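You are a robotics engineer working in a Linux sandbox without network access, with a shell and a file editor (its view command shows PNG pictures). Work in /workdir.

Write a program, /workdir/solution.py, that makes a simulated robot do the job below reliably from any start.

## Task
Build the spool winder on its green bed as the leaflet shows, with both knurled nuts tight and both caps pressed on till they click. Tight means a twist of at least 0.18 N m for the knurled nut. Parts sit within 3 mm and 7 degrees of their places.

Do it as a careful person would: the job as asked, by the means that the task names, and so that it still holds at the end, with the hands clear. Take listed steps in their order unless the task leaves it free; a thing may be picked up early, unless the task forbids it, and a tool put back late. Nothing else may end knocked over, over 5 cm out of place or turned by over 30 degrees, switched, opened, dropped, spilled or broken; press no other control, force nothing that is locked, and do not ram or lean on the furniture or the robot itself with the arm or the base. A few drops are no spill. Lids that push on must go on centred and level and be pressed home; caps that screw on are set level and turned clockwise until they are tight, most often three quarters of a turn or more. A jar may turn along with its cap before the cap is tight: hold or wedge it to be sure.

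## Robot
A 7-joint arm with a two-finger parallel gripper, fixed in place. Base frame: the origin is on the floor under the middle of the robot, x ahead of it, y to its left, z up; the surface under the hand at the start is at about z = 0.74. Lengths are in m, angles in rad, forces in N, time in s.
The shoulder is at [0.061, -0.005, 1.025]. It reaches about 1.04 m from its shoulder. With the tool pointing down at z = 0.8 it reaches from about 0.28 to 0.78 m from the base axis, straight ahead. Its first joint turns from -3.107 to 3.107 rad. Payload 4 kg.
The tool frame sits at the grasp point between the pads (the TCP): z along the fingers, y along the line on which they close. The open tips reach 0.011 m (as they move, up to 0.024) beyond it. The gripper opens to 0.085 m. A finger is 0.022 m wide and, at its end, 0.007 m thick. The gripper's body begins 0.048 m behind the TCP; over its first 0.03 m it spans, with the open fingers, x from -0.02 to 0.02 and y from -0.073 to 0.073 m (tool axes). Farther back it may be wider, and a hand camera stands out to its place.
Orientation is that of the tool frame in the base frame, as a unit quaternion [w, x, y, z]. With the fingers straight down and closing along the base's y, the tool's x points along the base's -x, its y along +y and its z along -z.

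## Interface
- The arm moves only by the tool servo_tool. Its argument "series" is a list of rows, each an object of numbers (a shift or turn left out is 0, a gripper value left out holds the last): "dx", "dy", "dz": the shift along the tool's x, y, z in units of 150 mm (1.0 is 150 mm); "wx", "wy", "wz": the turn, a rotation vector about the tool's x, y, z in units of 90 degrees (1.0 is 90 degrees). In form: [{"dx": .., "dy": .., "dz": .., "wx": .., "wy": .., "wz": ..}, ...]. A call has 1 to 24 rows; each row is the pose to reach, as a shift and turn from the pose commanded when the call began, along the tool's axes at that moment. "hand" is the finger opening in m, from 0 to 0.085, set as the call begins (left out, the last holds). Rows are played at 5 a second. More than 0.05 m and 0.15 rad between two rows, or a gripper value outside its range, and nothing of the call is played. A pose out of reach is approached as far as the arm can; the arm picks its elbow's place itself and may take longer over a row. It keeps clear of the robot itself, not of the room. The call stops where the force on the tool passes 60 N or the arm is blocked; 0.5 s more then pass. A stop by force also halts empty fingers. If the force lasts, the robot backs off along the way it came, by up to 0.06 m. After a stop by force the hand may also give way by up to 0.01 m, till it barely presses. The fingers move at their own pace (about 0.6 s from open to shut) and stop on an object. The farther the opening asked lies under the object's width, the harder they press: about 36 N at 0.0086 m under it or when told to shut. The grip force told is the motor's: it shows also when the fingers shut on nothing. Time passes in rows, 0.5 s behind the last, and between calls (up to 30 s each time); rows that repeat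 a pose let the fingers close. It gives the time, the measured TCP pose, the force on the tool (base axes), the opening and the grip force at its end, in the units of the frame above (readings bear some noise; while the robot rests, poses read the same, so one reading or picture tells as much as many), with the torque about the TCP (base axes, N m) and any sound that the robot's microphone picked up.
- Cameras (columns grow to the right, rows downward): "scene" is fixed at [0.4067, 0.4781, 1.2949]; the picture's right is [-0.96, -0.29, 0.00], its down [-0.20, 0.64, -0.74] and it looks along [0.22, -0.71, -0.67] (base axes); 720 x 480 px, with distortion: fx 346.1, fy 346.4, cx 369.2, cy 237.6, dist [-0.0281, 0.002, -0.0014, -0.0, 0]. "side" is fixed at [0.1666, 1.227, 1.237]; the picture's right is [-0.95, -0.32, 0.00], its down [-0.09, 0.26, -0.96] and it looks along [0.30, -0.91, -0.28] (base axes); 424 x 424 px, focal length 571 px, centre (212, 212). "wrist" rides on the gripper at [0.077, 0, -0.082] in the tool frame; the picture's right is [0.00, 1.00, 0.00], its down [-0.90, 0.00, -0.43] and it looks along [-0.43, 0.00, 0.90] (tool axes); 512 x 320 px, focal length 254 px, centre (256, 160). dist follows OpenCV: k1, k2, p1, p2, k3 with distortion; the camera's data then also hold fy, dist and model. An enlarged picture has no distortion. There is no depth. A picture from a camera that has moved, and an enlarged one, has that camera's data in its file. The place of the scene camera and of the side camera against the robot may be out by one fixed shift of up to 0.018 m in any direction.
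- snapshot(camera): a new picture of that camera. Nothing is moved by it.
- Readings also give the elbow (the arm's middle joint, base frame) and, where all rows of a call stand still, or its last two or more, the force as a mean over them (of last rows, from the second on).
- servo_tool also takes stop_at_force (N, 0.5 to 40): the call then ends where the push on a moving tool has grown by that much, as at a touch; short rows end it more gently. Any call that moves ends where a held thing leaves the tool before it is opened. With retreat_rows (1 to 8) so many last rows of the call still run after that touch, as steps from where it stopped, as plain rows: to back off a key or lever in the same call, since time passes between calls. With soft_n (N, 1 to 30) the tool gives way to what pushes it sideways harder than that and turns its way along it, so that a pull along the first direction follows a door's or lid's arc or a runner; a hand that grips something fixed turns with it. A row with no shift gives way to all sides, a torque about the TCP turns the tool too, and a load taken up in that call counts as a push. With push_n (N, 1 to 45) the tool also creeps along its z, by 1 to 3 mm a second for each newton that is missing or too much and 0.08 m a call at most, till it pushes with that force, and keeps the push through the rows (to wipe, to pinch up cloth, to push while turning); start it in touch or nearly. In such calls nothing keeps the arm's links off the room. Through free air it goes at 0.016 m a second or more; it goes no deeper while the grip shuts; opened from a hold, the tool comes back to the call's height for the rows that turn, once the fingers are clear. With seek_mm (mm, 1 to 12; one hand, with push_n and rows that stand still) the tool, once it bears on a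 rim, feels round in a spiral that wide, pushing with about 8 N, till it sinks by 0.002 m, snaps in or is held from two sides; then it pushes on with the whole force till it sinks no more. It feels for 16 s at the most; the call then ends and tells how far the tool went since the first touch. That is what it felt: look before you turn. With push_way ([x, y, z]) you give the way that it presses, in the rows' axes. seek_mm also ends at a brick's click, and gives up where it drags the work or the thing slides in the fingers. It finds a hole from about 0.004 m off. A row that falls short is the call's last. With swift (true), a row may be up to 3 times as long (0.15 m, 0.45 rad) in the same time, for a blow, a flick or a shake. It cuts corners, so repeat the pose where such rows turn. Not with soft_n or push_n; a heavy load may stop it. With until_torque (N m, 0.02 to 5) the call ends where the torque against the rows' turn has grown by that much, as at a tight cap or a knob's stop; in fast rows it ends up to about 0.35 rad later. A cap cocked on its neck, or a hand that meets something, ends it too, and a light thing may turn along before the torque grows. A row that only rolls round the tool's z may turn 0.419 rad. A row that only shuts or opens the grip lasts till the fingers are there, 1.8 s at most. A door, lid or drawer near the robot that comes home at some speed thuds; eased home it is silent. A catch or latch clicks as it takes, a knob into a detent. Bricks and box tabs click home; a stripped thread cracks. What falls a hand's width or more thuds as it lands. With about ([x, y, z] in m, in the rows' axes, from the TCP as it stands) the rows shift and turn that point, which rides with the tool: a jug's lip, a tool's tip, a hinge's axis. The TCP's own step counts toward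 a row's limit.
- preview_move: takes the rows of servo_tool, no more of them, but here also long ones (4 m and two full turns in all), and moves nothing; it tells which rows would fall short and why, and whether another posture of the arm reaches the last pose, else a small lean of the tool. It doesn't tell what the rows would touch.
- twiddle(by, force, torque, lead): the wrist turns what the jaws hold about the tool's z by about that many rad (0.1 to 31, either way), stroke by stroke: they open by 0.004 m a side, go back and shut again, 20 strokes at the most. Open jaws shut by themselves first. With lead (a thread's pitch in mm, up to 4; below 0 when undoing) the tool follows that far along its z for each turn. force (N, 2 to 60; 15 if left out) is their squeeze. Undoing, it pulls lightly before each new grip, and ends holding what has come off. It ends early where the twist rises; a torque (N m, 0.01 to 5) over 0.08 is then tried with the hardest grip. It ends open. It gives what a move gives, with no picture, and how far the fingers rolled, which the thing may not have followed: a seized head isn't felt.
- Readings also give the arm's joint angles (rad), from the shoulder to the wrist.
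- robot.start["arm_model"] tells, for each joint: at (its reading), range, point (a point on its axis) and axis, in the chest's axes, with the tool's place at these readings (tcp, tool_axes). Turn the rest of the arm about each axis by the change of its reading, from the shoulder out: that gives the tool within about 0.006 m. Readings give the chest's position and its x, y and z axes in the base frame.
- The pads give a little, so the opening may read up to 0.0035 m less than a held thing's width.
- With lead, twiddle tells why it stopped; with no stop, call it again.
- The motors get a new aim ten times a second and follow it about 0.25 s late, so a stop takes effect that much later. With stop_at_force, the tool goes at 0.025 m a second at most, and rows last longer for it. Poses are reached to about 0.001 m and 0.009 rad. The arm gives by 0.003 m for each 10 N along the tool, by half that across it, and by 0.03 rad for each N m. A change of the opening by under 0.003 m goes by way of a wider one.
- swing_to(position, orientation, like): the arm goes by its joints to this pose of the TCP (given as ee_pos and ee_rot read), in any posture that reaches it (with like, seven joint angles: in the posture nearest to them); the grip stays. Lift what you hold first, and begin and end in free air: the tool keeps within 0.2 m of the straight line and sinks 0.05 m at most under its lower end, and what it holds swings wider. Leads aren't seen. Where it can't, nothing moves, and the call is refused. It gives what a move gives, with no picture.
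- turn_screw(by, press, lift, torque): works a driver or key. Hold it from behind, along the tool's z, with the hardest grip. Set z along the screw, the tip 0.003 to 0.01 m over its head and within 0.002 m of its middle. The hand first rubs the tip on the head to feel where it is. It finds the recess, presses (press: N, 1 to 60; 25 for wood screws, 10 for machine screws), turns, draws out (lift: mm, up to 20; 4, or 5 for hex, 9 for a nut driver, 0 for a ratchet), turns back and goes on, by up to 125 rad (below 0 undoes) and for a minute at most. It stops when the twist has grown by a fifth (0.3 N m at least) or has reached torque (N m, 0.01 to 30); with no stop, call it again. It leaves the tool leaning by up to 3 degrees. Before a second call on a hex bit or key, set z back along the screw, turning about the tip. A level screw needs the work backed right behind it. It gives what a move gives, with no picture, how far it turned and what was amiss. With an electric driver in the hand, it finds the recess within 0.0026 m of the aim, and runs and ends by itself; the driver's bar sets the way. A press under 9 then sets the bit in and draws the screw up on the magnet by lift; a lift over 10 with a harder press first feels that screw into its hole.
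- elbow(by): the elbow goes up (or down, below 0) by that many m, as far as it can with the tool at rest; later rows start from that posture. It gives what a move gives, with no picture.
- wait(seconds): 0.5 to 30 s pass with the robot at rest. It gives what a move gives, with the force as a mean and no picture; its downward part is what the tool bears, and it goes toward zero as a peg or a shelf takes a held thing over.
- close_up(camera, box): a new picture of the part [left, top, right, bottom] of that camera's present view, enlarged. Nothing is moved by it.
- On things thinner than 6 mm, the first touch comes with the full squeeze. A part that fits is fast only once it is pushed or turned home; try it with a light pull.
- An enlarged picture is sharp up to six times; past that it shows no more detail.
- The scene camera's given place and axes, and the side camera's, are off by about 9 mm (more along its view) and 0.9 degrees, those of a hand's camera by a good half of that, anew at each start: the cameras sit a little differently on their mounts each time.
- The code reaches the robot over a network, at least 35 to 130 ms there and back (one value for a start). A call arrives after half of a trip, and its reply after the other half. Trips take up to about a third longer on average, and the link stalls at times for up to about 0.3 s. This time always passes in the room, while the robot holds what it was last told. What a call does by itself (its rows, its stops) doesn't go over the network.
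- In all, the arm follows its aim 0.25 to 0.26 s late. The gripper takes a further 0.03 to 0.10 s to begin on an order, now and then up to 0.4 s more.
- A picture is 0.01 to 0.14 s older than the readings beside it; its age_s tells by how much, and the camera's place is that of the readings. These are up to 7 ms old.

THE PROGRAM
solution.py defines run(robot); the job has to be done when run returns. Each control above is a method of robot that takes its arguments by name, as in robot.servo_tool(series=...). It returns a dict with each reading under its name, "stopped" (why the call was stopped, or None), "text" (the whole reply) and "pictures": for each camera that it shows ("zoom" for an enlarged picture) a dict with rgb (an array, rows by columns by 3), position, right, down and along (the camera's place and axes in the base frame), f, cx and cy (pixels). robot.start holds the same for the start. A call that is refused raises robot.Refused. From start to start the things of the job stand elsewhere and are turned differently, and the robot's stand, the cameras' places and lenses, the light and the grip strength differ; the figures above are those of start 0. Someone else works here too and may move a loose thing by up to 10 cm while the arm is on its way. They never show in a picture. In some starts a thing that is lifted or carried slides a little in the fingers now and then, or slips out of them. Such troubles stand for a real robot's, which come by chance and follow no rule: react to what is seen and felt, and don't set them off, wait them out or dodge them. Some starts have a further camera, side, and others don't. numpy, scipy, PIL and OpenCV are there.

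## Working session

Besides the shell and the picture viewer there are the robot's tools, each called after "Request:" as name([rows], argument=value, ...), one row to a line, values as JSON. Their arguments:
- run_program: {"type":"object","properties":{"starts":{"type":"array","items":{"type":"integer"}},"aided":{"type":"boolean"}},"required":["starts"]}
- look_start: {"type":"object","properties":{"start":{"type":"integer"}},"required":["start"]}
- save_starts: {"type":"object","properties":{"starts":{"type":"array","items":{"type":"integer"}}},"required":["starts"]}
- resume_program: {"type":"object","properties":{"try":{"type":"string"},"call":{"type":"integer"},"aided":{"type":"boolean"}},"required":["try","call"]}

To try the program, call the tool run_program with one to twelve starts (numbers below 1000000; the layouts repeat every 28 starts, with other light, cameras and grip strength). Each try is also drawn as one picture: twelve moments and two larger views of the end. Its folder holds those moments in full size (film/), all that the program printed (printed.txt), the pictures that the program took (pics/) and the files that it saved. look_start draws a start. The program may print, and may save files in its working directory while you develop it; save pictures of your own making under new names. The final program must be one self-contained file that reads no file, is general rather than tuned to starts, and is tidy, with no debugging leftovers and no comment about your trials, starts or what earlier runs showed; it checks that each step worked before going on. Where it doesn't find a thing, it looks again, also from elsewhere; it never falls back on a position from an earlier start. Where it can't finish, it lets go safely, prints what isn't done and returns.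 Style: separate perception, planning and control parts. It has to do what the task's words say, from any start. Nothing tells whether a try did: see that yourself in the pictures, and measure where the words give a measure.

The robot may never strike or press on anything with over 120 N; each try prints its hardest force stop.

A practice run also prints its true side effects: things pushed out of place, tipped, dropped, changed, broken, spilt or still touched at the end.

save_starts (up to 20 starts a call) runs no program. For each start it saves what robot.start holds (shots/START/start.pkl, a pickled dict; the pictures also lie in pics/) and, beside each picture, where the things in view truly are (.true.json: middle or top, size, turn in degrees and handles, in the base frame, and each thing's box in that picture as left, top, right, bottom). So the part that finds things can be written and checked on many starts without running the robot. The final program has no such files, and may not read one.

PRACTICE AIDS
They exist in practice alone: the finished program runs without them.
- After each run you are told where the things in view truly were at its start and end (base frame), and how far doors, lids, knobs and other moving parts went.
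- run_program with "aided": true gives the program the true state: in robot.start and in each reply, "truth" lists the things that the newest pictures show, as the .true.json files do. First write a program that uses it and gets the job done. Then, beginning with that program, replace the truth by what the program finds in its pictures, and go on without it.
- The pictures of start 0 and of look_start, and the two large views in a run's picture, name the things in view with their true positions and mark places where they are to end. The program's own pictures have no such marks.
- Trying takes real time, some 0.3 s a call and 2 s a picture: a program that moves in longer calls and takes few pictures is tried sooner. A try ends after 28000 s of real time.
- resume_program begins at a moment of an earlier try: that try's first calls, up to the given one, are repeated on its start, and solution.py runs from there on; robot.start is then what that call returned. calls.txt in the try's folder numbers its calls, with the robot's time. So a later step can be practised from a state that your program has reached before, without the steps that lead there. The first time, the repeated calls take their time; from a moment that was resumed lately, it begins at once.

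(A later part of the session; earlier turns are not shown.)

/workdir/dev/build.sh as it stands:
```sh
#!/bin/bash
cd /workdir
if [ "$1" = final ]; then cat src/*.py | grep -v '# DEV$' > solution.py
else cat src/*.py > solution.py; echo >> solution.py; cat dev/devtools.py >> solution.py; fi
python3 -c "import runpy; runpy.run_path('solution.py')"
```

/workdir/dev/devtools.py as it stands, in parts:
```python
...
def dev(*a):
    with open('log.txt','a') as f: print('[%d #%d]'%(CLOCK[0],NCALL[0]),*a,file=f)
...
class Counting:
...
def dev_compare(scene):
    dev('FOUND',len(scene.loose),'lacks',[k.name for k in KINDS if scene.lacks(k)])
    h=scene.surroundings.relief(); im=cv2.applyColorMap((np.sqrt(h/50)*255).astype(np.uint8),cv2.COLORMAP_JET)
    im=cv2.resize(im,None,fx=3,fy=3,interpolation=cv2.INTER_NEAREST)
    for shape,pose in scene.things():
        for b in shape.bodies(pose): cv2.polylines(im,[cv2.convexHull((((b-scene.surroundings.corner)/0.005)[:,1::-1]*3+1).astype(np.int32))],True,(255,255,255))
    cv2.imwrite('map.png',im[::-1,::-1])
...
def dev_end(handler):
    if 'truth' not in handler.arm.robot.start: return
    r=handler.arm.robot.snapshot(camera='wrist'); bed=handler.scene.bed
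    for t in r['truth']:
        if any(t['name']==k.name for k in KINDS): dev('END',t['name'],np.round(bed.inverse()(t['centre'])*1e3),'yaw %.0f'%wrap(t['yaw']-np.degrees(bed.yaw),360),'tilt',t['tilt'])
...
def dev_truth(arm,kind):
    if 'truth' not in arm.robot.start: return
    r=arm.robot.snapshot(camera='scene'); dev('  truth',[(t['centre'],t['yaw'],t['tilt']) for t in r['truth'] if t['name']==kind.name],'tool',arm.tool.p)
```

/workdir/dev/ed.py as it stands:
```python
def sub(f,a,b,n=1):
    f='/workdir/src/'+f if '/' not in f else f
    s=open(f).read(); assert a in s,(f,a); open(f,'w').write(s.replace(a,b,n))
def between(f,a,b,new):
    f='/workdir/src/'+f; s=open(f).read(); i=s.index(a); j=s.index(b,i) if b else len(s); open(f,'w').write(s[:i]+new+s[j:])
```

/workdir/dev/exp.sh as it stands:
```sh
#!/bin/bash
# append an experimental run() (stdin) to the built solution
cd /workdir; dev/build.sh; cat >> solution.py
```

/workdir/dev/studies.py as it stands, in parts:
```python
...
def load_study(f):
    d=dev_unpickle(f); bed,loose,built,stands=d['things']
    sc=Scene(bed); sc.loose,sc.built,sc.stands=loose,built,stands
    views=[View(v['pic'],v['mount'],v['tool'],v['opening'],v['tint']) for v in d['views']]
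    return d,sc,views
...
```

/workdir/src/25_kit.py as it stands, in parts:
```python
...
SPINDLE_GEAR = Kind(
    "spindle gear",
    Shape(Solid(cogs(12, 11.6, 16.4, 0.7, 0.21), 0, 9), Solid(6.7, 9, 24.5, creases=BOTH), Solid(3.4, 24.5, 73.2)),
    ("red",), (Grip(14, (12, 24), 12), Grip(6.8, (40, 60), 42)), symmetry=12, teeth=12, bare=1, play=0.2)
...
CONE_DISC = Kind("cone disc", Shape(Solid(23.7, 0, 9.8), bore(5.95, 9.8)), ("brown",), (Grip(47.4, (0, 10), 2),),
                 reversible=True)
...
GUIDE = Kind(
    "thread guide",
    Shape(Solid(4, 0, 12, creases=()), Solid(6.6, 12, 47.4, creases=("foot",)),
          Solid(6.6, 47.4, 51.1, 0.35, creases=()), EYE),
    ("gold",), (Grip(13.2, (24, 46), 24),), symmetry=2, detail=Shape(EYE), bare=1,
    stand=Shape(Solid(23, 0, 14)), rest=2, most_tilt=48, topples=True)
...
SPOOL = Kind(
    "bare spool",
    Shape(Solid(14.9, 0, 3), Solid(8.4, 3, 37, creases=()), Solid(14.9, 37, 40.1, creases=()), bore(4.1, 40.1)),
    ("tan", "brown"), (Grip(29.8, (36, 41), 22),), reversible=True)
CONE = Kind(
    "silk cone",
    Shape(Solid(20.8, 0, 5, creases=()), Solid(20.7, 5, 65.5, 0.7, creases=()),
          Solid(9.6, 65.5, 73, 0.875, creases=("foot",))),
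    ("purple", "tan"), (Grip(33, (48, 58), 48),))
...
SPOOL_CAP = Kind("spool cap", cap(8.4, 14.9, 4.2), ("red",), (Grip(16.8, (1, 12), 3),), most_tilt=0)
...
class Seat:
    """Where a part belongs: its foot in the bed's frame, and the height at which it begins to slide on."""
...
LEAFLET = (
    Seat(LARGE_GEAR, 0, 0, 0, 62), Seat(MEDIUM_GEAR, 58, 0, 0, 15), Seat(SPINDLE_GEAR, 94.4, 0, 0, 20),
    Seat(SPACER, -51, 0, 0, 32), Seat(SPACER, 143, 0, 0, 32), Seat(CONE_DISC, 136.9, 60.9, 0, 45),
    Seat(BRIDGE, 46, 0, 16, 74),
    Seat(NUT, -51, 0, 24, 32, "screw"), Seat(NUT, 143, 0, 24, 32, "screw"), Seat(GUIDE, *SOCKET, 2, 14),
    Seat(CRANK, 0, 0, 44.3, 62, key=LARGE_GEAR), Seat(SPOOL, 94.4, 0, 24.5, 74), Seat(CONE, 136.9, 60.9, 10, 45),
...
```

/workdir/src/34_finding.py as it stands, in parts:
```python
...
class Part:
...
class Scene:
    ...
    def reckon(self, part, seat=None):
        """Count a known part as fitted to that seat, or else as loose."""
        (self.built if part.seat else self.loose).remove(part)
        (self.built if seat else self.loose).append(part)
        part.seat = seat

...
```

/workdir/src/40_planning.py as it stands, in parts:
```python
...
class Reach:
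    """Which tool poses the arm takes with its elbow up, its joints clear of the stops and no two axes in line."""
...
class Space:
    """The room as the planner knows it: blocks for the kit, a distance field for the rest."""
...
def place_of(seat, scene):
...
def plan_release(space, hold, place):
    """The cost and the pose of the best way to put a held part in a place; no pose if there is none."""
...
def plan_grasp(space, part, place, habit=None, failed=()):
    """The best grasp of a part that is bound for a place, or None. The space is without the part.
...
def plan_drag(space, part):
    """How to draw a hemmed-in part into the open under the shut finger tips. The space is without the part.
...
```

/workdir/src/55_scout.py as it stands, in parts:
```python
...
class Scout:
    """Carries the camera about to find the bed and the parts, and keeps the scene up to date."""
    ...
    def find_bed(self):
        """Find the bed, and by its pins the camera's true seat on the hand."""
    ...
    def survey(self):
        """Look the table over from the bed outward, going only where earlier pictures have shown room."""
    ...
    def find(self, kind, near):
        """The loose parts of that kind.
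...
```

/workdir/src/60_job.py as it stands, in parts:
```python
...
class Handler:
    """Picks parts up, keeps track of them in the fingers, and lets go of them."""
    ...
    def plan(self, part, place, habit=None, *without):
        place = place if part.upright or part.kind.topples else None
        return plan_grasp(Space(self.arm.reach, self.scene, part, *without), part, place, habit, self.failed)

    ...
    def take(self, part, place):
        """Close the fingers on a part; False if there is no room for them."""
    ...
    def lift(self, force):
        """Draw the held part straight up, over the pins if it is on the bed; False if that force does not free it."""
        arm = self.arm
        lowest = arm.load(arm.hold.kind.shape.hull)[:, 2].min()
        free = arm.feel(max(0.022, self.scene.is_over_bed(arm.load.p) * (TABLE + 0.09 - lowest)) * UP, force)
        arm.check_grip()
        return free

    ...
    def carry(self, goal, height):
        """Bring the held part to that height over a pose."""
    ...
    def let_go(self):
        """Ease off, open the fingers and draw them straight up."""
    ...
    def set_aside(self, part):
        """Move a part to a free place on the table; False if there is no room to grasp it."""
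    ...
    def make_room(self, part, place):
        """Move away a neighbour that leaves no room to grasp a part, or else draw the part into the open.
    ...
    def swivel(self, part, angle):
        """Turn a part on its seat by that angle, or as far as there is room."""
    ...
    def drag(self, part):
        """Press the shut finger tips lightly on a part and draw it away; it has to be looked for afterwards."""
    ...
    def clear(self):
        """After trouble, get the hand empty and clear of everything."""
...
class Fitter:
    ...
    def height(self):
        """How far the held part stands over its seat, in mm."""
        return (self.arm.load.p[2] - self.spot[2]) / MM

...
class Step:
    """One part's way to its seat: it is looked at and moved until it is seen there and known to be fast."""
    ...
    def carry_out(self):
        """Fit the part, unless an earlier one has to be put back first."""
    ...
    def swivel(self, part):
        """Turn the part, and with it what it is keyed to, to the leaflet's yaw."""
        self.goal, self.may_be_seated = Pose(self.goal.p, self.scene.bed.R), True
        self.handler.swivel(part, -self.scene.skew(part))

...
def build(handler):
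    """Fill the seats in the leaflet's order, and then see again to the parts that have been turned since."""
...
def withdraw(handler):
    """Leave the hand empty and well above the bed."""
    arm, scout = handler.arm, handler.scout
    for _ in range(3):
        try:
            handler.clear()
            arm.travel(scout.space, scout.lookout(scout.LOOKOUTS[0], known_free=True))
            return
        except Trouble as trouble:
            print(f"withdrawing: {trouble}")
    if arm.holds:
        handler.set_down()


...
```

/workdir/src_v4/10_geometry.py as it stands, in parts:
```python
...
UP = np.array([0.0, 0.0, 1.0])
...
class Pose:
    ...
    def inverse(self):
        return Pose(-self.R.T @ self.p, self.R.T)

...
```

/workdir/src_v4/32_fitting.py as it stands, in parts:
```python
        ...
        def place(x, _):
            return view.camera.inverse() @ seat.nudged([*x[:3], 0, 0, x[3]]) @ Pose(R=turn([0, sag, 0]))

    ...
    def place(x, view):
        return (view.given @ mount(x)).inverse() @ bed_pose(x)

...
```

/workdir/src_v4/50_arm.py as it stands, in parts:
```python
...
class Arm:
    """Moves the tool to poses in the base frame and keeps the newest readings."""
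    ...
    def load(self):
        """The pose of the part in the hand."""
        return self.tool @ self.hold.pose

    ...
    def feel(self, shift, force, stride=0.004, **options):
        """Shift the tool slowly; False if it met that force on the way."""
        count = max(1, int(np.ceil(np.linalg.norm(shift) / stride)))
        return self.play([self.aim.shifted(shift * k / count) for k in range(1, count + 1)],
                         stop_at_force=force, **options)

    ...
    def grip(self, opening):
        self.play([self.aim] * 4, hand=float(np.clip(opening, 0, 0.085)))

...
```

```bash
cd /workdir; for s in 3 12; do awk '/===== crank handle/,0' runs/034_start$s/log.txt | grep -v "stopped in row\|measure\|elbow\|out of reach\|gripped\|grasp head" | grep -v "END \(medium\|spindle\|gear br\|spacer\|cone d\|silk\|knurled\|bare\|crank cap\|spool cap\)" | cut -c1-150; echo; done
```

```text
[572 #320] ===== crank handle
[575 #322]   inspect large gear d [0.21 0.34 0.  ] 0.4 s0.95 p0.90 err[-1 -1  0] y0 t0
[594 #329] TWISTED -62.27658398706172
[594 #330] END large gear [-1.  0. 39.] yaw -62 tilt 0
[594 #330] END crank handle [-245.  147.   20.] yaw -170 tilt 0
[594 #330] END thread guide [66. 67. 46.] yaw -1 tilt 0
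[598 #333]   inspect large gear d [ 0.17 -0.2   0.  ] 116.6 s0.94 p0.91 err[ 0 -1  0] y-0 t0
[623 #347]   held crank handle d [-1.13 -0.08  2.06] [-0.01 -1.16  0.68] s0.49 err[-1  0  0] y1 t6 0.0274
[628 #352]  lowered [0.12 0.23 8.81] [0.2 0.  0.6]
[630 #353]  lowered [0.22 0.33 8.81] [-0.3  0.   0.8]
[635 #355]  lowered [-2.45  1.92 -1.16] [ 0.1 -0.9  2.5]
[641 #360]   seated crank handle d [-0.46  0.24  1.09] -0.1 s0.90 p0.85 err[2 0 2] y1 t6
[661 #373]  swivelled 62.49985918058936 28 28 0.5149225614959153
[667 #378]   seated crank handle d [-0.07  0.44  1.8 ] -0.2 s0.90 p0.85 err[0 3 3] y-0 t6
[667 #378] ===== bare spool
[667 #378] BIAS [-0.21 -2.79  0.  ]
[691 #392]   held bare spool d [-0.19  0.04  0.18] [-0.18 -0.11  0.  ] s0.89 err[ 0 -1  0] y0 t1 0.0297
[694 #395]  lowered [ 0.39  0.27 49.85] [ 0.6 -1.   0.5]
[695 #396]  lowered [ 0.39  0.17 49.85] [-0.5 -0.5  0.8]
[697 #397]  lowered [ 0.49  0.07 49.85] [-0.6  0.3 -0.1]
[698 #398]  lowered [ 0.44 -0.15 49.84] [ 0.  -0.6  1.7]
[700 #400]  lowered [ 2.29  0.27 50.05] [-0.3  0.3  0.7]
[703 #402]  lowered [ 1.34  0.85 50.14] [-0.8 -0.1  0.9]
[705 #404]  lowered [-0.36  1.45 50.04] [-0.9  0.4  0.4]
[708 #406]  lowered [-1.41  0.07 49.85] [0.4 0.6 0.2]
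[711 #409]  lowered [-0.06 -1.35 49.94] [0.6 0.6 0.2]
[715 #413]  lowered [ 1.29 -1.13 49.95] [0.3 0.7 0.2]
[720 #417]  lowered [ 3.39  0.37 49.85] [-0.1  0.1  1.1]
[722 #419]  lowered [ 2.71  1.32 50.15] [0.3 0.8 0.2]
[728 #424]  lowered [ 1.61  2.42 49.95] [0.  0.  1.3]
[735 #427]  lowered [0.79 3.2  1.55] [-0.7  0.3  0.7]
[736 #428]  lowered [1.08 3.24 1.45] [-0.7  1.1  7.1]
[742 #433]   seated bare spool d [ 0.05 -1.07  0.72] 0.0 s0.96 p0.94 err[ 0 -1 -1] y0 t0
[742 #433] ===== silk cone
[765 #447]   held silk cone d [ 0.55 -0.04 -0.86] [ 0.16 -0.2   0.  ] s0.82 err[ 0  0 -1] y0 t0 0.0325
[769 #449]  lowered [0.54 0.63 0.65] [1.3 2.2 5.2]
[775 #454]   seated silk cone d [-0.25 -0.69  1.45] 0.0 s0.89 p0.89 err[0 0 1] y0 t0
[775 #454] ===== crank cap
[775 #454] BIAS [2.08 1.88 0.  ]
[803 #469]   held crank cap d [-0.15 -0.04  0.13] [-0.01  2.79 -0.  ] s0.92 err[-1 -1 -1] y0 t1 0.0207
[806 #471]  lowered [-1.28 -0.67  1.06] [-0.8 -1.   1.8]
[808 #472]    >> heard: snap [-6.5, -0.7, 12.8] 0.0207
[808 #472]  pressed 14 -0.24494274814246264 [-6.5 -0.7 12.8]
[814 #477]   seated crank cap d [0.06 0.16 0.76] -0.0 s0.94 p1.00 err[0 0 1] y0 t0
[814 #477] ===== spool cap
[827 #485] TROUBLE it is no longer where it was
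[827 #486]   truth [([0.782, 0.086, 0.747], -116.0, 0)] tool [0.79 0.01 0.77]
[870 #504] STUDY spool cap score 0.80 [782.  86. 747.] lean 0 err[0 0 0] y0 t0
[902 #517]  park [0.48 0.08 0.74] lean 0
[909 #520]   held spool cap d [-0.   -0.   -0.02] [ 0.02 -0.36  0.  ] s0.88 err[ 0 -1  0] y0 t0 0.0169
[940 #543]   held spool cap d [-0.15 -0.01  0.22] [ 0.06  0.04 -0.  ] s0.89 err[-1 -1  1] y0 t0 0.0171
[944 #547]  lowered [0.58 0.46 1.12] [0.2 0.2 1.4]
[946 #548]    >> heard: snap [-1.3, 0.7, 12.7] 0.0171
[946 #548]  pressed 14 0.12444250652932087 [-1.3  0.7 12.7]
[952 #553]   seated spool cap d [-0.07 -0.6   0.32] 0.0 s0.91 p0.96 err[ 0 -1  0] y0 t0
[955 #556]   inspect thread guide d [0.41 0.18 0.  ] 0.0 s0.92 p0.60 err[ 0 -1  0] y1 t0
[958 #558]   inspect crank handle d [-0.23 -1.69  0.  ] 0.0 s0.96 p0.71 err[-1 -1  2] y-0 t1
[984 #568] TWISTED -12.55939623782714
[984 #569] END large gear [-1.  0. 39.] yaw -9 tilt 0
[984 #569] END crank handle [22. -5. 76.] yaw -12 tilt 1
[984 #569] END thread guide [66. 67. 46.] yaw -1 tilt 0
[1003 #576] TWISTED -17.40237623463954
[1003 #577] END large gear [-1.  0. 39.] yaw -9 tilt 0
[1003 #577] END crank handle [22. -5. 76.] yaw -12 tilt 1
[1003 #577] END thread guide [66. 67. 46.] yaw -18 tilt 0
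[1008 #580]   inspect thread guide d [ 0.35 -0.13  0.  ] -17.9 s0.89 p0.59 err[ 0 -1  0] y-0 t0
[1011 #582]   inspect crank handle d [0.16 0.35 0.  ] -11.7 s0.95 p0.71 err[0 0 2] y0 t1
[1011 #582] ===== thread guide
[1036 #598]   held thread guide d [-0.19  0.1   0.16] [-0.15  0.15 -0.9 ] s0.91 err[ 0 -1 -1] y-0 t0 0.0132
[1040 #601]  lowered [-0.07  0.39 -0.3 ] [-2.3 -0.2  3.6]
[1046 #606]   seated thread guide d [ 0.21 -0.35  0.55] -0.0 s0.80 p0.70 err[ 0 -1  1] y-0 t0
[1046 #606] ===== crank handle
[1064 #618]  swivelled 11.840122245173568 10 10 0.7738593660183039
[1069 #623]   seated crank handle d [ 0.39 -0.17  0.91] 1.8 s0.90 p0.71 err[0 0 1] y-0 t1
[1075 #626]   inspect thread guide d [ 0.09 -0.42  0.  ] -0.3 s0.89 p0.59 err[ 0 -1  1] y-0 t0
[1078 #628]   inspect crank handle d [-0.2 -1.1  0. ] 0.1 s0.97 p0.73 err[ 0 -1  1] y-0 t1
[1087 #633] END large gear [-1.  0. 39.] yaw 1 tilt 0
[1087 #633] END crank handle [22.  1. 76.] yaw 2 tilt 1
[1087 #633] END thread guide [66. 67. 46.] yaw -0 tilt 0

[502 #294] ===== crank handle
[505 #296]   inspect large gear d [ 0.24 -0.41  0.  ] -0.0 s0.93 p0.93 err[1 1 0] y0 t0
[526 #304] TWISTED -35.13814102986782
[526 #305] END large gear [ 1. -0. 39.] yaw 145 tilt 0
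[526 #305] END crank handle [-275.  130.   20.] yaw 24 tilt 0
[526 #305] END thread guide [68. 67. 46.] yaw 1 tilt 0
[531 #309]   inspect large gear d [-0.2   0.25  0.  ] 145.1 s0.82 p0.93 err[1 1 0] y0 t0
[557 #325]   held crank handle d [ 0.07  0.07 -0.05] [ 0.01  0.82 -0.04] s0.90 err[1 0 0] y-0 t0 0.0267
[564 #330]  lowered [-0.4  -0.3  -0.46] [-1.6 -1.8  2.4]
[570 #335]   seated crank handle d [-0.08 -0.81  2.08] 0.3 s0.96 p0.90 err[2 2 3] y-0 t7
[598 #349]  swivelled 34.46467785428105 18 18 0.025512980603607568
[604 #354]   seated crank handle d [-0.7  -0.08  1.33] 0.5 s0.91 p0.83 err[1 4 2] y-0 t6
[604 #354] ===== bare spool
[604 #354] BIAS [-1.87  2.09  0.  ]
[634 #370]   held bare spool d [-1.05 -0.04  1.  ] [-0.18 -0.67  0.  ] s0.81 err[1 0 0] y0 t0 0.0286
[643 #375]  lowered [-0.38 -0.69  0.74] [-0.7 -1.3  0.2]
[649 #380]   seated bare spool d [-0.16  0.45  0.58] 0.0 s0.91 p0.93 err[ 0  1 -1] y0 t0
[649 #380] ===== silk cone
[675 #396]   held silk cone d [-0.15  0.16  0.25] [-0.26  0.11  0.  ] s0.87 err[ 1  1 -1] y0 t1 0.032
[680 #398]  lowered [-0.3  -0.21 -0.13] [-2.6 -0.1  4.5]
[685 #403]   seated silk cone d [ 0.68  0.43 -0.37] -0.0 s0.84 p0.90 err[ 0  0 -1] y0 t0
[685 #403] ===== crank cap
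[685 #403] BIAS [-1.54 -2.34  0.  ]
[715 #416]   held crank cap d [-0.1  -0.04  0.17] [0.01 0.49 0.  ] s0.92 err[0 1 0] y0 t0 0.0208
[720 #420]  lowered [0.39 1.73 1.14] [0.9 1.  1.2]
[721 #421]    >> heard: snap [-2.6, 3.1, 16.2] 0.0208
[721 #421]  pressed 14 -0.158656489677389 [-2.6  3.1 16.2]
[728 #426]   seated crank cap d [ 0.09 -0.31 -0.18] -0.0 s0.86 p0.99 err[0 1 0] y0 t0
[728 #426] ===== spool cap
[752 #442]   held spool cap d [-0.3  -0.03  0.35] [-0.06 -0.34 -0.  ] s0.94 err[0 1 0] y0 t0 0.0167
[756 #445]  lowered [-0.1  -0.05  0.96] [-0.2 -0.3  1.6]
[758 #446]    >> heard: snap [-4.5, -0.1, 13.4] 0.0167
[758 #446]  pressed 14 -0.04552093290977055 [-4.5 -0.1 13.4]
[764 #451]   seated spool cap d [ 0.13  0.11 -0.28] -0.0 s0.85 p0.96 err[1 1 0] y0 t0
[768 #454]   inspect thread guide d [ 0.89 -0.04  0.  ] -0.1 s0.97 p0.60 err[ 1  1 -2] y-1 t0
[771 #456]   inspect crank handle d [ 0.42 -1.31  0.  ] 0.2 s0.99 p0.68 err[0 0 1] y1 t1
[798 #464] TWISTED -13.666586649273729
[798 #465] END large gear [ 1. -0. 39.] yaw 169 tilt 0
[798 #465] END crank handle [24. -5. 76.] yaw -13 tilt 1
[798 #465] END thread guide [68. 67. 46.] yaw 1 tilt 0
[819 #473] TWISTED 25.844756063623933
[819 #474] END large gear [ 1. -0. 39.] yaw 169 tilt 0
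[819 #474] END crank handle [24. -5. 76.] yaw -13 tilt 1
[819 #474] END thread guide [68. 67. 46.] yaw 26 tilt 0
[821 #476]   inspect thread guide d [-0.16 -0.03  0.  ] 24.9 s0.93 p0.59 err[ 1  1 -2] y-1 t0
[824 #478]   inspect crank handle d [0.39 0.11 0.  ] -14.0 s0.99 p0.68 err[0 1 1] y-0 t1
[824 #478] ===== thread guide
[849 #491]   held thread guide d [ 0.28 -0.01 -0.44] [-0.54 -0.59 -0.53] s0.91 err[ 0  3 -3] y1 t0 0.0139
[853 #494]  lowered [-0.62  1.87  7.08] [-2.2 -0.5  1.5]
[854 #495]  lowered [-0.7   1.84 -1.92] [-3.3  0.   1.1]
[860 #500]   seated thread guide d [ 0.48  0.33 -1.47] -1.5 s0.87 p0.78 err[ 1  1 -1] y1 t0
[860 #500] ===== crank handle
[879 #512]  swivelled 13.18570833059237 11 11 -0.3933146271415694
[886 #517]   seated crank handle d [-0.36 -1.61 -1.86] -0.5 s0.92 p0.74 err[ 1  0 -2] y-0 t1
[893 #521]   inspect thread guide d [ 0.21 -0.76  0.  ] -0.3 s0.99 p0.60 err[ 1  0 -1] y0 t0
[897 #524]   inspect crank handle d [-0.07 -0.02  0.  ] 0.4 s0.96 p0.69 err[ 1  0 -2] y-0 t1
[907 #530] END large gear [ 1. -0. 39.] yaw -179 tilt 0
[907 #530] END crank handle [24. -1. 76.] yaw -0 tilt 1
[907 #530] END thread guide [68. 67. 46.] yaw -2 tilt 0
```

```bash
cd /workdir; ls runs/033_start4/study1[6-9]*.pkl; cat dev/studies.py; cat > /tmp/t.py <<'E'
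exec(open('/workdir/dev/studies.py').read())
for f in sys.argv[1:]:
    d,sc,views=load_study(f); sc.surroundings.height[:]=0; sc.surroundings.height[-1,-1]=5; sc.surroundings.relief=lambda: sc.surroundings.height
    n=f.split('start')[1].split('/')[0]; reach=Reach(pickle.load(open(f'/workdir/shots/{n}/start.pkl','rb')))
    part=Part(d['kind'],d['pose'])
    for w in ([CONE],[SPOOL],[CONE,SPOOL]):
        sp=Space(reach,sc,*[p for p in sc.built if p.kind in w]); t0=time.time()
        g=plan_grasp(sp,part,None); t1=time.time()
        print([k.name for k in w],sc.bed.inverse()(part.middle)*1e3,g and (g.hold.grip.endwise,g.hold.grip.margin,round(g.hold.tilt)),'%.0fs'%(t1-t0), plan_drag(sp,part) is not None)
E
dev/build.sh; python3 /tmp/t.py $(ls runs/033_start4/study1[6-9]*.pkl | head -1)
```

```text
runs/033_start4/study1630.pkl
runs/033_start4/study1651.pkl
runs/033_start4/study1674.pkl
runs/033_start4/study1696.pkl
runs/033_start4/study1718.pkl
runs/033_start4/study1740.pkl
runs/033_start4/study1761.pkl
runs/033_start4/study1785.pkl
runs/033_start4/study1807.pkl
runs/033_start4/study1830.pkl
runs/033_start4/study1851.pkl
runs/033_start4/study1874.pkl
runs/033_start4/study1896.pkl
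exec(open('/workdir/solution.py').read())
import sys,glob
def load_study(f):
    d=dev_unpickle(f); bed,loose,built,stands=d['things']
    sc=Scene(bed); sc.loose,sc.built,sc.stands=loose,built,stands
    views=[View(v['pic'],v['mount'],v['tool'],v['opening'],v['tint']) for v in d['views']]
    return d,sc,views
def picture(d,sc,views,pose,votes=None):
    ims=[]
    for i,v in enumerate(views):
        im=np.ascontiguousarray(v.rgb[...,::-1]).copy()
        if votes is not None: im[votes[i]>0]=(im[votes[i]>0]*0.6+np.array([100,0,100])).astype(np.uint8)
        for p in v.outline(d['kind'].shape,v.camera.inverse()@pose,sc.hider())[1]: cv2.circle(im,(int(p[0]*16),int(p[1]*16)),14,(0,255,0),-1,cv2.LINE_AA,4)
        ims.append(im)
    while len(ims)<3: ims.append(0*im)
    return np.hstack(ims)
def error(d,pose):
    t=d['truth']; k=d['kind']
    if t is None: return 0,0
    lean=np.degrees(pose.lean); dl=abs(lean-t['tilt'])
    if k.reversible: dl=min(dl,abs(180-lean-t['tilt']))
    return np.linalg.norm(Part(k,pose).middle-t['centre'])*1e3,dl
['silk cone'] [111.27  42.09  20.83] None 7s True
['bare spool'] [111.27  42.09  20.83] None 7s False
['silk cone', 'bare spool'] [111.27  42.09  20.83] None 7s True
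```

```bash
cd /workdir; cat > /tmp/e3.py <<'E'
import sys; sys.path.insert(0,'/workdir/dev')
from ed import *
between('60_job.py','    def make_room(self, part, place):','    def swivel(self, part, angle):','''    def make_room(self, part, place):
        """Move away a neighbour that leaves no room to grasp a part, or else draw the part into the open.

        If that neighbour had been fitted, the part is moved too, so that the neighbour can go back first.
        """
        def distance(other):
            return np.linalg.norm(other.middle - part.middle)

        def can_drag(*without):
            return plan_drag(Space(self.arm.reach, self.scene, part, *without), part) is not None

        def hinders(other):
            return self.plan(part, place, None, other) is not None or can_drag(other) and not can_drag()

        fitted = self.scene.liftable
        others = [other for other in self.scene.loose + fitted
                  if other is not part and not other.kind.stand and distance(other) < 0.1]
        moved = next(filter(self.set_aside, filter(hinders, sorted(others, key=distance)[:3])), None)
        if moved is None or moved in fitted and not self.set_aside(part):
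            self.drag(part)

''')
E
python3 /tmp/e3.py; cat > dev/room_run.py <<'E'
def run(robot):
    import traceback
    robot = Counting(robot)
    arm = Arm(robot); scout = Scout(arm); scout.find_bed(); scout.survey(); dev_compare(scout.scene)
    handler = Handler(arm, scout); scene = scout.scene
    rng = np.random.default_rng(int(arm.tool.p[0]*1e6))
    try:
        for seat in LEAFLET[:-1]:
            dev('=====', seat.kind.name)
            if seat.kind not in (SPINDLE_GEAR, CONE_DISC, SPOOL, CONE, GUIDE):
                part = next(p for p in scene.loose if p.kind is seat.kind); scene.reckon(part, seat); continue
            if seat.kind is CONE:
                cap = next(p for p in scene.loose if p.kind is SPOOL_CAP)
                fake = Seat(SPOOL_CAP, 111, 40.5, 0, 20); place = place_of(fake, scene)
                handler.take(cap, place); handler.lift(20)
                goal = plan_release(scout.space, arm.hold, place)[1] or place.poses[0]
                handler.carry(goal, 0.03); arm.feel(-0.032*UP, 4, 0.003); handler.let_go()
                dev_truth(arm, SPOOL_CAP)
            Step(handler, seat).carry_out()
        build(handler)
    except Exception as e:
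        dev('FAILED', traceback.format_exc()[-700:])
    withdraw(handler); dev_end(handler)
E
dev/exp.sh < dev/room_run.py
```

```text
(no output)
```

Request:
run_program(starts=[12], aided=true)

```text
start 12: the program ran to its end; ended at 337 s after 193 calls; force stops 0; side effects: none; picture: runs/035_start12/film.png
truly, at the start (base frame, m): large gear middle [0.464, 0.037, 0.767], turned 165.0 degrees; medium gear middle [0.384, -0.166, 0.748], turned -135.0 degrees; spindle gear middle [0.63, 0.046, 0.777], turned -100.0 degrees; gear bridge middle [0.69, -0.17, 0.756], turned -90.0 degrees; spacer middle [0.811, -0.481, 0.748], turned 68.0 degrees; spacer middle [0.45, -0.11, 0.748], turned 160.0 degrees; crank handle middle [0.66, 0.161, 0.76], turned -66.0 degrees; bare spool middle [0.575, -0.53, 0.76], turned -21.0 degrees; thread guide middle [0.69, -0.455, 0.774], turned -90.0 degrees; cone disc middle [0.328, -0.338, 0.745], turned -144.0 degrees; silk cone middle [0.411, -0.439, 0.777], turned 67.0 degrees; knurled nut middle [0.73, -0.406, 0.747], turned 134.0 degrees; knurled nut middle [0.618, -0.419, 0.747], turned -60.0 degrees; crank cap middle [0.661, -0.357, 0.747], turned -150.0 degrees; spool cap middle [0.41, -0.282, 0.747], turned -71.0 degrees
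truly, at the end (base frame, m): large gear middle [0.464, 0.037, 0.767], turned 165.0 degrees; medium gear middle [0.384, -0.166, 0.748], turned -135.0 degrees; spindle gear middle [0.53, -0.21, 0.789], turned -125.0 degrees; gear bridge middle [0.69, -0.17, 0.756], turned -90.0 degrees; spacer middle [0.811, -0.481, 0.748], turned 68.0 degrees; spacer middle [0.45, -0.11, 0.748], turned 160.0 degrees; crank handle middle [0.66, 0.161, 0.76], turned -66.0 degrees; bare spool middle [0.53, -0.21, 0.798], turned -127.0 degrees; thread guide middle [0.597, -0.182, 0.786], turned -89.0 degrees; cone disc middle [0.592, -0.252, 0.757], turned -125.0 degrees; silk cone middle [0.411, -0.439, 0.777], turned 67.0 degrees; knurled nut middle [0.73, -0.406, 0.747], turned 134.0 degrees; knurled nut middle [0.618, -0.419, 0.747], turned -60.0 degrees; crank cap middle [0.661, -0.357, 0.747], turned -150.0 degrees; spool cap middle [0.367, -0.223, 0.747], turned -72.0 degrees; spool winder leaflet middle [0.879, -0.17, 0.873], turned -90.0 degrees
```

```bash
cd /workdir; awk '/===== silk cone/,0' runs/035_start12/log.txt | grep -v END | cut -c1-200 | head -40
```

```text
[297 #177] ===== silk cone
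[314 #181]   measure spool cap d [-0.5  -0.08  0.  ] 0.0 s0.89 p0.97 err[1 1 0] y0 t0
[322 #183]  grasp heading 135 tilt 0 lean 0 [ 0.    0.   20.63]
[327 #186]   measure spool cap d [-6.16 -0.6   0.  ] 0.0 s0.00 p0.00 err[ 37 -59   0] y0 t0
[327 #186] FAILED Traceback (most recent call last):
  File "solution.py", line 2670, in run
    handler.take(cap, place); handler.lift(20)
    ~~~~~~~~~~~~^^^^^^^^^^^^
  File "solution.py", line 2085, in take
    self.sight(part, 0.004, 0.05)
    ~~~~~~~~~~^^^^^^^^^^^^^^^^^^^
  File "solution.py", line 2056, in sight
    raise Trouble("it is no longer where it was")
<run_path>.Trouble: it is no longer where it was
```

```bash
cd /workdir; python3 - <<'E'
import sys; sys.path.insert(0,'/workdir/dev')
from ed import *
sub('/workdir/dev/room_run.py','''                cap = next(p for p in scene.loose if p.kind is SPOOL_CAP)
''','')
sub('/workdir/dev/room_run.py','''                handler.take(cap, place); handler.lift(20)
''','''                for _ in range(3):
                    try:
                        cap = scout.find(SPOOL_CAP, handler.last_seen)[0]
                        handler.take(cap, place); handler.lift(20); break
                    except Trouble: handler.clear()
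''')
E
dev/exp.sh < dev/room_run.py
```

```text
(no output)
```

Request:
run_program(starts=[12], aided=true)

```text
start 12: the program ran to its end; ended at 424 s after 230 calls; force stops 0; side effects: none; picture: runs/036_start12/film.png
truly, at the start (base frame, m): large gear middle [0.464, 0.037, 0.767], turned 165.0 degrees; medium gear middle [0.384, -0.166, 0.748], turned -135.0 degrees; spindle gear middle [0.63, 0.046, 0.777], turned -100.0 degrees; gear bridge middle [0.69, -0.17, 0.756], turned -90.0 degrees; spacer middle [0.811, -0.481, 0.748], turned 68.0 degrees; spacer middle [0.45, -0.11, 0.748], turned 160.0 degrees; crank handle middle [0.66, 0.161, 0.76], turned -66.0 degrees; bare spool middle [0.575, -0.53, 0.76], turned -21.0 degrees; thread guide middle [0.69, -0.455, 0.774], turned -90.0 degrees; cone disc middle [0.328, -0.338, 0.745], turned -144.0 degrees; silk cone middle [0.411, -0.439, 0.777], turned 67.0 degrees; knurled nut middle [0.73, -0.406, 0.747], turned 134.0 degrees; knurled nut middle [0.618, -0.419, 0.747], turned -60.0 degrees; crank cap middle [0.661, -0.357, 0.747], turned -150.0 degrees; spool cap middle [0.41, -0.282, 0.747], turned -71.0 degrees
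truly, at the end (base frame, m): large gear middle [0.464, 0.037, 0.767], turned 165.0 degrees; medium gear middle [0.384, -0.166, 0.748], turned -135.0 degrees; spindle gear middle [0.53, -0.209, 0.789], turned -124.0 degrees; gear bridge middle [0.69, -0.17, 0.756], turned -90.0 degrees; spacer middle [0.811, -0.481, 0.748], turned 68.0 degrees; spacer middle [0.45, -0.11, 0.748], turned 160.0 degrees; crank handle middle [0.66, 0.161, 0.76], turned -66.0 degrees; bare spool middle [0.529, -0.209, 0.798], turned -126.0 degrees; thread guide middle [0.597, -0.182, 0.786], turned -89.0 degrees; cone disc middle [0.592, -0.252, 0.757], turned -125.0 degrees; silk cone middle [0.411, -0.439, 0.777], turned 67.0 degrees; knurled nut middle [0.73, -0.406, 0.747], turned 134.0 degrees; knurled nut middle [0.618, -0.419, 0.747], turned -60.0 degrees; crank cap middle [0.661, -0.357, 0.747], turned -150.0 degrees; spool cap middle [0.431, -0.231, 0.747], turned -57.0 degrees; spool winder leaflet middle [0.879, -0.17, 0.873], turned -90.0 degrees
```

```bash
cd /workdir; awk '/===== silk cone/,0' runs/036_start12/log.txt | grep -v END | cut -c1-200 | head -40
```

```text
[287 #177] ===== silk cone
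[310 #181]   measure spool cap d [-0.71 -0.14  0.  ] 0.0 s0.92 p0.97 err[0 1 0] y0 t0
[322 #182]  grasp heading 135 tilt 0 lean 0 [ 0.    0.   20.63]
[327 #185]   measure spool cap d [-6.1   0.34  0.  ] 0.0 s0.00 p0.00 err[31 48  0] y0 t0
[359 #203] STUDY spool cap score 0.71 [ 373. -329.  747.] lean 0 err[0 0 0] y0 t0
[384 #207]   measure spool cap d [ 0.19 -0.07  0.  ] 0.0 s0.87 p0.97 err[0 0 0] y0 t0
[390 #208]  grasp heading 105 tilt 0 lean 0 [ 0.    0.   20.63]
[395 #211]   measure spool cap d [0.17 0.16 0.  ] -0.0 s0.91 p0.94 err[0 0 0] y0 t0
[400 #215]   measure spool cap d [0.58 0.4  0.  ] 0.0 s0.90 p0.99 err[ 0  1 -1] y0 t0
[400 #215]  gripped 0.0168 33.0 [-0.2  0.5 -0.4]
[402 #216] FAILED Traceback (most recent call last):
  File "solution.py", line 2675, in run
    handler.carry(goal, 0.03); arm.feel(-0.032*UP, 4, 0.003); handler.let_go()
    ~~~~~~~~~~~~~^^^^^^^^^^^^
  File "solution.py", line 2125, in carry
    arm.travel(self.scout.space, goal.shifted((height + 0.005) * UP) @ arm.hold.pose.inverse())
    ~~~~~~~~~~^^^^^^^^^^^^^^^^^^^^^^^^^^^^^^^^^^^^^^^^^^^^^^^^^^^^^^^^^^^^^^^^^^^^^^^^^^^^^^^^^
  File "solution.py", line 1780, in travel
    raise Trouble("there is no clear way")
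<run_path>.Trouble: there is no clear way

[404 #217]  park [ 0.43 -0.23  0.74] lean 0
[408 #220]   held spool cap d [-0.33 -0.02  0.39] [ 0.06 -0.32 -0.  ] s0.94 err[1 1 0] y0 t0 0.0168
[412 #222]    >> stopped in row 12: touch [0.4, -0.5, 0.8] 0.0168
```

```bash
cd /workdir; sed -i 's/(SPINDLE_GEAR, CONE_DISC, SPOOL, CONE, GUIDE)/(SPINDLE_GEAR, CONE_DISC, CONE)/; s/dev(.=====., seat.kind.name)/dev_save(handler); dev("=====", seat.kind.name)/; s/111, 40.5, 0, 20/108, 47, 0, 20/' dev/room_run.py; dev/exp.sh < dev/room_run.py
```

```text
(no output)
```

Request:
run_program(starts=[3], aided=true)

```text
start 3: the program ran to its end; ended at 2527 s after 1213 calls; force stops 0; side effects: none; picture: runs/037_start3/film.png
truly, at the start (base frame, m): large gear middle [0.512, 0.374, 0.767], turned -83.0 degrees; medium gear middle [0.613, 0.352, 0.748], turned -133.0 degrees; spindle gear middle [0.743, 0.292, 0.777], turned 88.0 degrees; gear bridge middle [0.74, 0.08, 0.756], turned -90.0 degrees; spacer middle [0.689, 0.093, 0.748], turned -14.0 degrees; spacer middle [0.789, -0.256, 0.748], turned 55.0 degrees; crank handle middle [0.727, 0.38, 0.76], turned 100.0 degrees; bare spool middle [0.49, 0.065, 0.76], turned 68.0 degrees; thread guide middle [0.74, -0.205, 0.774], turned -90.0 degrees; cone disc middle [0.769, -0.09, 0.745], turned -156.0 degrees; silk cone middle [0.676, -0.264, 0.777], turned -144.0 degrees; knurled nut middle [0.654, -0.161, 0.747], turned -120.0 degrees; knurled nut middle [0.49, -0.022, 0.747], turned 61.0 degrees; crank cap middle [0.476, 0.207, 0.747], turned 62.0 degrees; spool cap middle [0.798, 0.013, 0.747], turned -132.0 degrees
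truly, at the end (base frame, m): large gear middle [0.512, 0.374, 0.767], turned -83.0 degrees; medium gear middle [0.613, 0.352, 0.748], turned -133.0 degrees; spindle gear middle [0.58, 0.041, 0.789], turned 64.0 degrees; gear bridge middle [0.74, 0.08, 0.756], turned -90.0 degrees; spacer middle [0.689, 0.093, 0.748], turned -14.0 degrees; spacer middle [0.789, -0.256, 0.748], turned 55.0 degrees; crank handle middle [0.593, 0.121, 0.772], turned -46.0 degrees; bare spool middle [0.49, 0.065, 0.76], turned 68.0 degrees; thread guide middle [0.74, -0.205, 0.774], turned -90.0 degrees; cone disc middle [0.641, -0.002, 0.757], turned -157.0 degrees; silk cone middle [0.64, -0.003, 0.799], turned -114.0 degrees; knurled nut middle [0.654, -0.161, 0.747], turned -120.0 degrees; knurled nut middle [0.49, -0.022, 0.747], turned 61.0 degrees; crank cap middle [0.476, 0.207, 0.747], turned 62.0 degrees; spool cap middle [0.58, 0.041, 0.826], turned -156.0 degrees; spool winder leaflet middle [0.924, 0.092, 0.873], turned -90.0 degrees
```

```bash
cd /workdir; awk '/===== silk cone/,0' runs/037_start3/log.txt | grep -v "END\|stopped in row\|elbow\|out of reach\|gripped" | cut -c1-170 | head -75
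```

```text
[191 #117] ===== silk cone
[196 #120]   measure spool cap d [ 0. -0.  0.] 0.0 s0.92 p0.90 err[ 0 -1  0] y0 t0
[198 #121]  grasp heading 180 tilt 8 lean 0 [-0.49  0.   22.07]
[203 #124]   measure spool cap d [-0.12  0.32  0.  ] 0.0 s0.97 p0.93 err[ 0 -1  0] y0 t0
[207 #128]   measure spool cap d [ 0.04 -0.97  0.  ] 0.0 s0.97 p0.97 err[ 0 -1 -1] y0 t0
[213 #131]   held spool cap d [ 0.06 -0.01 -0.18] [-0.01 -0.27  0.  ] s0.92 err[ 0 -1 -1] y0 t1 0.0164
[224 #140]   truth [([0.626, 0.026, 0.759], -136.0, 0)] tool [0.62 0.03 0.87]
[230 #143]   measure silk cone d [-0.08 -0.13  0.  ] -0.0 s0.88 p0.89 err[ 0 -1 -1] y0 t0
[231 #144]  grasp heading -135 tilt 0 lean 0 [ 0.    0.   18.13]
[236 #147]   measure silk cone d [0.12 0.11 0.  ] -0.0 s0.83 p0.75 err[ 0 -1 -1] y0 t0
[239 #151]   measure silk cone d [ 0.2 -0.5  0. ] -0.0 s0.81 p0.74 err[-1 -1 -1] y0 t0
[246 #154]   held silk cone d [ 0.34 -0.07 -0.52] [ 0.1  -0.08  0.  ] s0.80 err[ 0 -1  0] y0 t1 0.0324
[251 #157]  lowered [0.23 0.45 0.08] [-0.7 -0.6  3.3]
[257 #162]   seated silk cone d [-0.06 -1.18  0.79] 0.0 s0.88 p0.89 err[ 1 -1  0] y0 t0
[257 #162] ===== crank cap
[257 #162] ===== spool cap
[282 #176] STUDY spool cap score 0.64 [626.  26. 761.] lean 30 err[0 0 2] y0 t0
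[312 #179]   measure silk cone d [-0.4   0.08  0.  ] -0.0 s0.83 p0.89 err[0 0 0] y0 t0
[313 #180]  grasp heading 180 tilt 0 lean 0 [ 0.    0.   18.13]
[318 #183]   measure silk cone d [ 0.42 -0.02  0.  ] -0.0 s0.76 p0.73 err[ 1 -1  0] y0 t0
[323 #188]   measure silk cone d [ 0.05 -0.09  0.  ] -0.0 s0.61 p0.73 err[ 1 -1  0] y0 t1
[327 #189]  park [0.48 0.14 0.74] lean 0
[335 #193]   held silk cone d [-0.01 -0.08 -0.02] [0.15 0.01 0.  ] s0.88 err[-1  1  1] y0 t1 0.0323
[345 #200]  drag  [625.79  25.54 761.17] [56.38 20.52  0.  ] heading 60
[375 #207]   pressed [ 1.11 -0.64 -2.11] [0.3 1.  0.5]
[376 #208]   pressed [ 1.21 -0.64 -2.21] [-0.6  0.6  3.4]
[380 #209]   dragged [57.91 17.26 -3.11] [ 1.4 -2.2  3.3]
[383 #211] ===== silk cone
[392 #215]   measure silk cone d [ 0.18 -1.66  0.  ] 0.0 s0.90 p0.90 err[ 0 -1 -1] y0 t0
[394 #216]  grasp heading -165 tilt 0 lean 0 [ 0.    0.   18.13]
[398 #219]   measure silk cone d [ 0.22 -0.08  0.  ] -0.0 s0.82 p0.75 err[ 0 -1 -1] y0 t0
[402 #223]   measure silk cone d [-0.26 -0.65  0.  ] 0.0 s0.77 p0.74 err[ 0 -1 -1] y0 t0
[409 #226]   held silk cone d [ 0.21  0.   -0.24] [0.02 0.03 0.  ] s0.87 err[ 0 -1 -1] y0 t0 0.0318
[413 #228]  lowered [ 0.6  -0.34 -0.02] [0.6 1.5 3.4]
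[419 #233]   seated silk cone d [-0.11 -1.3   0.29] -0.0 s0.92 p0.89 err[ 1 -1  0] y0 t0
[419 #233] ===== spool cap
[443 #247] STUDY spool cap score 0.75 [691.  43. 748.] lean 178 err[-1 -1  1] y0 t180
[468 #252]   measure spool cap d [-0.05 -0.22  0.  ] -0.1 s0.85 p0.97 err[-1 -1  1] y0 t180
[478 #253]  grasp heading -93 tilt 142 lean 178 [-0.25 -0.   25.08]
[483 #256]   measure spool cap d [ 0.08 -0.22  0.  ] -0.1 s0.70 p0.85 err[-1 -2  1] y0 t180
[487 #261]   measure spool cap d [-1.94  0.09  0.  ] -0.1 s0.68 p0.80 err[-1 -1  1] y0 t179
[489 #262]  park [0.61 0.25 0.75] lean 90
[500 #269]   held spool cap d [ 0.93 -0.01 -1.21] [0.11 0.18 0.  ] s0.95 err[-1  0 -1] y0 t90 0.0166
[537 #292] STUDY spool cap score 0.73 [611. 258. 749.] lean 87 err[0 0 1] y0 t87
[550 #295]   measure spool cap d [-0.38  0.11  0.  ] -0.3 s0.95 p0.97 err[-1  0  1] y0 t87
[555 #296]  grasp heading -65 tilt 71 lean 87 [-3.71  0.   21.58]
[560 #299]   measure spool cap d [0.45 0.17 0.  ] 0.3 s0.87 p0.95 err[0 0 1] y0 t87
[565 #304]   measure spool cap d [ 0.18 -0.6   0.  ] 0.3 s0.87 p0.97 err[0 0 0] y0 t88
[567 #305]  park [0.5  0.26 0.74] lean 14
[586 #314]   held spool cap d [-0.2   0.    0.15] [0.01 0.31 0.  ] s0.98 err[ 0 -1  0] y0 t18 0.0166
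[624 #338] STUDY spool cap score 0.66 [498. 261. 747.] lean 0 err[0 0 0] y0 t0
[639 #341]   measure spool cap d [0.11 0.08 0.  ] -0.0 s0.92 p0.97 err[0 0 0] y0 t0
[640 #342]  grasp heading -150 tilt 0 lean 0 [ 0.    0.   20.63]
[645 #345]   measure spool cap d [-0.1  -0.09  0.  ] 0.0 s0.92 p0.93 err[0 0 0] y0 t0
[650 #350]   measure spool cap d [ 0.23 -0.32  0.  ] 0.0 s0.92 p0.94 err[ 0 -1 -1] y0 t0
[656 #353]   held spool cap d [ 0.69 -0.12 -1.61] [ 0.04 -2.14  0.  ] s0.87 err[-1  0  1] y0 t0 0.0167
[660 #356]  lowered [0.8  0.25 3.13] [0.7 0.1 1.6]
[661 #357]  lowered [1.4  0.9  2.03] [-0.7  0.1 -0.5]
[667 #362]   seated spool cap d [-0.26 -0.21  0.22] 0.0 s0.88 p0.97 err[-1 -1  0] y0 t0
[671 #364]   inspect thread guide d [-0.14 -0.08  0.  ] -0.3 s0.93 p0.61 err[0 0 0] y-0 t0
[679 #367]   inspect crank handle d [-0.07  0.12  0.  ] -0.4 s0.99 p0.90 err[0 0 0] y-0 t0
[679 #367] ===== crank handle
[683 #369]   inspect large gear d [-0.23  0.23  0.  ] -0.0 s0.97 p0.89 err[ 0 -1  0] y0 t0
[691 #374]   measure crank handle d [ 0.26 -0.07  0.  ] 0.2 s0.96 p0.93 err[ 0 -1  0] y-0 t0
[692 #375]  grasp heading 100 tilt 24 lean 0 [ 4.02 -0.   23.44]
[697 #378]   measure crank handle d [ 0.1  -0.83  0.  ] -0.1 s0.98 p0.96 err[ 0 -1  0] y-0 t0
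[702 #383]   measure crank handle d [-0.86  1.14  0.  ] -0.3 s0.90 p0.95 err[-1 -1  0] y-1 t0
[720 #391]   held crank handle d [-1.93 -0.09  2.18] [-0.48 -0.73  0.27] s0.86 err[0 0 0] y-1 t3 0.0273
[724 #393]  lowered [-0.43  0.26 -3.02] [-0.2  0.5  0.5]
[729 #398]   seated crank handle d [-0.21 -0.03  1.54] 2.0 s0.25 p0.34 err[ 9  0 32] y9 t21
[762 #415] STUDY crank handle score 0.78 [574. 112. 785.] lean 21 err[ 0 -1 -1] y-0 t21
[789 #421]   inspect large gear d [0.13 0.03 0.  ] 0.0 s0.98 p0.88 err[ 0 -1  0] y0 t0
[799 #425]   measure crank handle d [-0.14 -0.65  0.  ] 0.3 s0.92 p0.83 err[ 0 -2 -1] y0 t21
[803 #426]  grasp heading -94 tilt 18 lean 21 [ 0.    0.   14.61]
[808 #429]   measure crank handle d [0.27 0.03 0.  ] -0.1 s0.86 p0.85 err[ 0 -2 -1] y0 t21
```

```bash
cd /workdir; dev/build.sh final; awk 'length>120{print FILENAME": "FNR": "$0}' src/*.py | grep -v "# DEV$" | cut -c1-220; python3 -m pyflakes solution.py 2>&1 | head; wc solution.py
```

```text
src/32_fitting.py: 52:         return fit_edges(kind.shape, [view], place, [0, 0, height, 0], [slack, slack, 0.003, 0.05], (8, 5, 3, 2.5), hide)
src/32_fitting.py: 94:         return np.r_[np.concatenate([(v.pixels(place(x, v)(point)) - seen) / 3 for v, point, seen in sightings]), scaled]
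src/33_fallen.py: 55:             np.maximum(vote, 0), self.shape.size / 5 / view.pixel_size(line[8])))[0] for view, vote in zip(views, votes))
src/33_fallen.py: 61:         self.arms = np.array([np.linalg.norm(np.cross(axis, corners - self.centre), axis=1).max() for axis in np.eye(3)])
src/34_finding.py: 270:         for patch in blobs(ndimage.binary_closing(ndimage.binary_opening(self.votes(view, kind) > 0, np.ones((2, 2)))), 12):
src/34_finding.py: 294:             inside = [shape.contains(pose.inverse()(points), 1.5 * MM) & shape.contains(pose.inverse()(points + 1.5 * MM * UP))
src/40_planning.py: 57:         lean = math.atan2(math.hypot(x, y), z) - math.atan2(self.fore * math.sin(fold), self.upper + self.fore * math.cos(fold))
src/40_planning.py: 71:                 and 0.15 + 10 * spare < bend < self.bend_limit - 10 * spare and abs(roll) < self.ROLL_LIMIT - 25 * spare)
src/40_planning.py: 209:         return any(solid.contains(points, -balls[:, 3] - MM).any() for solid in self.kind.shape.solids if not solid.hole)
src/40_planning.py: 224:         for lean in [*np.linspace(0, kind.steady(self.way), 0 if kind.topples or self.grip.endwise else 5), np.pi / 2, tilt]:
src/40_planning.py: 227:             if abs(tilt - lean) < 1 and ((pose @ self.pose.inverse())(balls[:, :3])[:, 2] - balls[:, 3]).min() > 0.5 * MM:
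src/40_planning.py: 319:                 goal = plan_release(space, hold, Place([frame @ pose for frame in frames if suits(frame, room)], 0.03))[1]
src/40_planning.py: 341:         lines += [(turn(unit(np.cross(line, level(line))) * min(abs(np.arcsin(line[2])), np.radians(most))) @ line, 2 * most)
src/40_planning.py: 376:     """The cost of going by way of the table; it grows with the lean in which the part is left, most if it will topple."""
src/55_scout.py: 75:         """Take a wide picture, which is returned, and an enlarged one of each upright thing that may be a lacking part."""
python3.13: No module named pyflakes
  2510  14255 121408 solution.py
```

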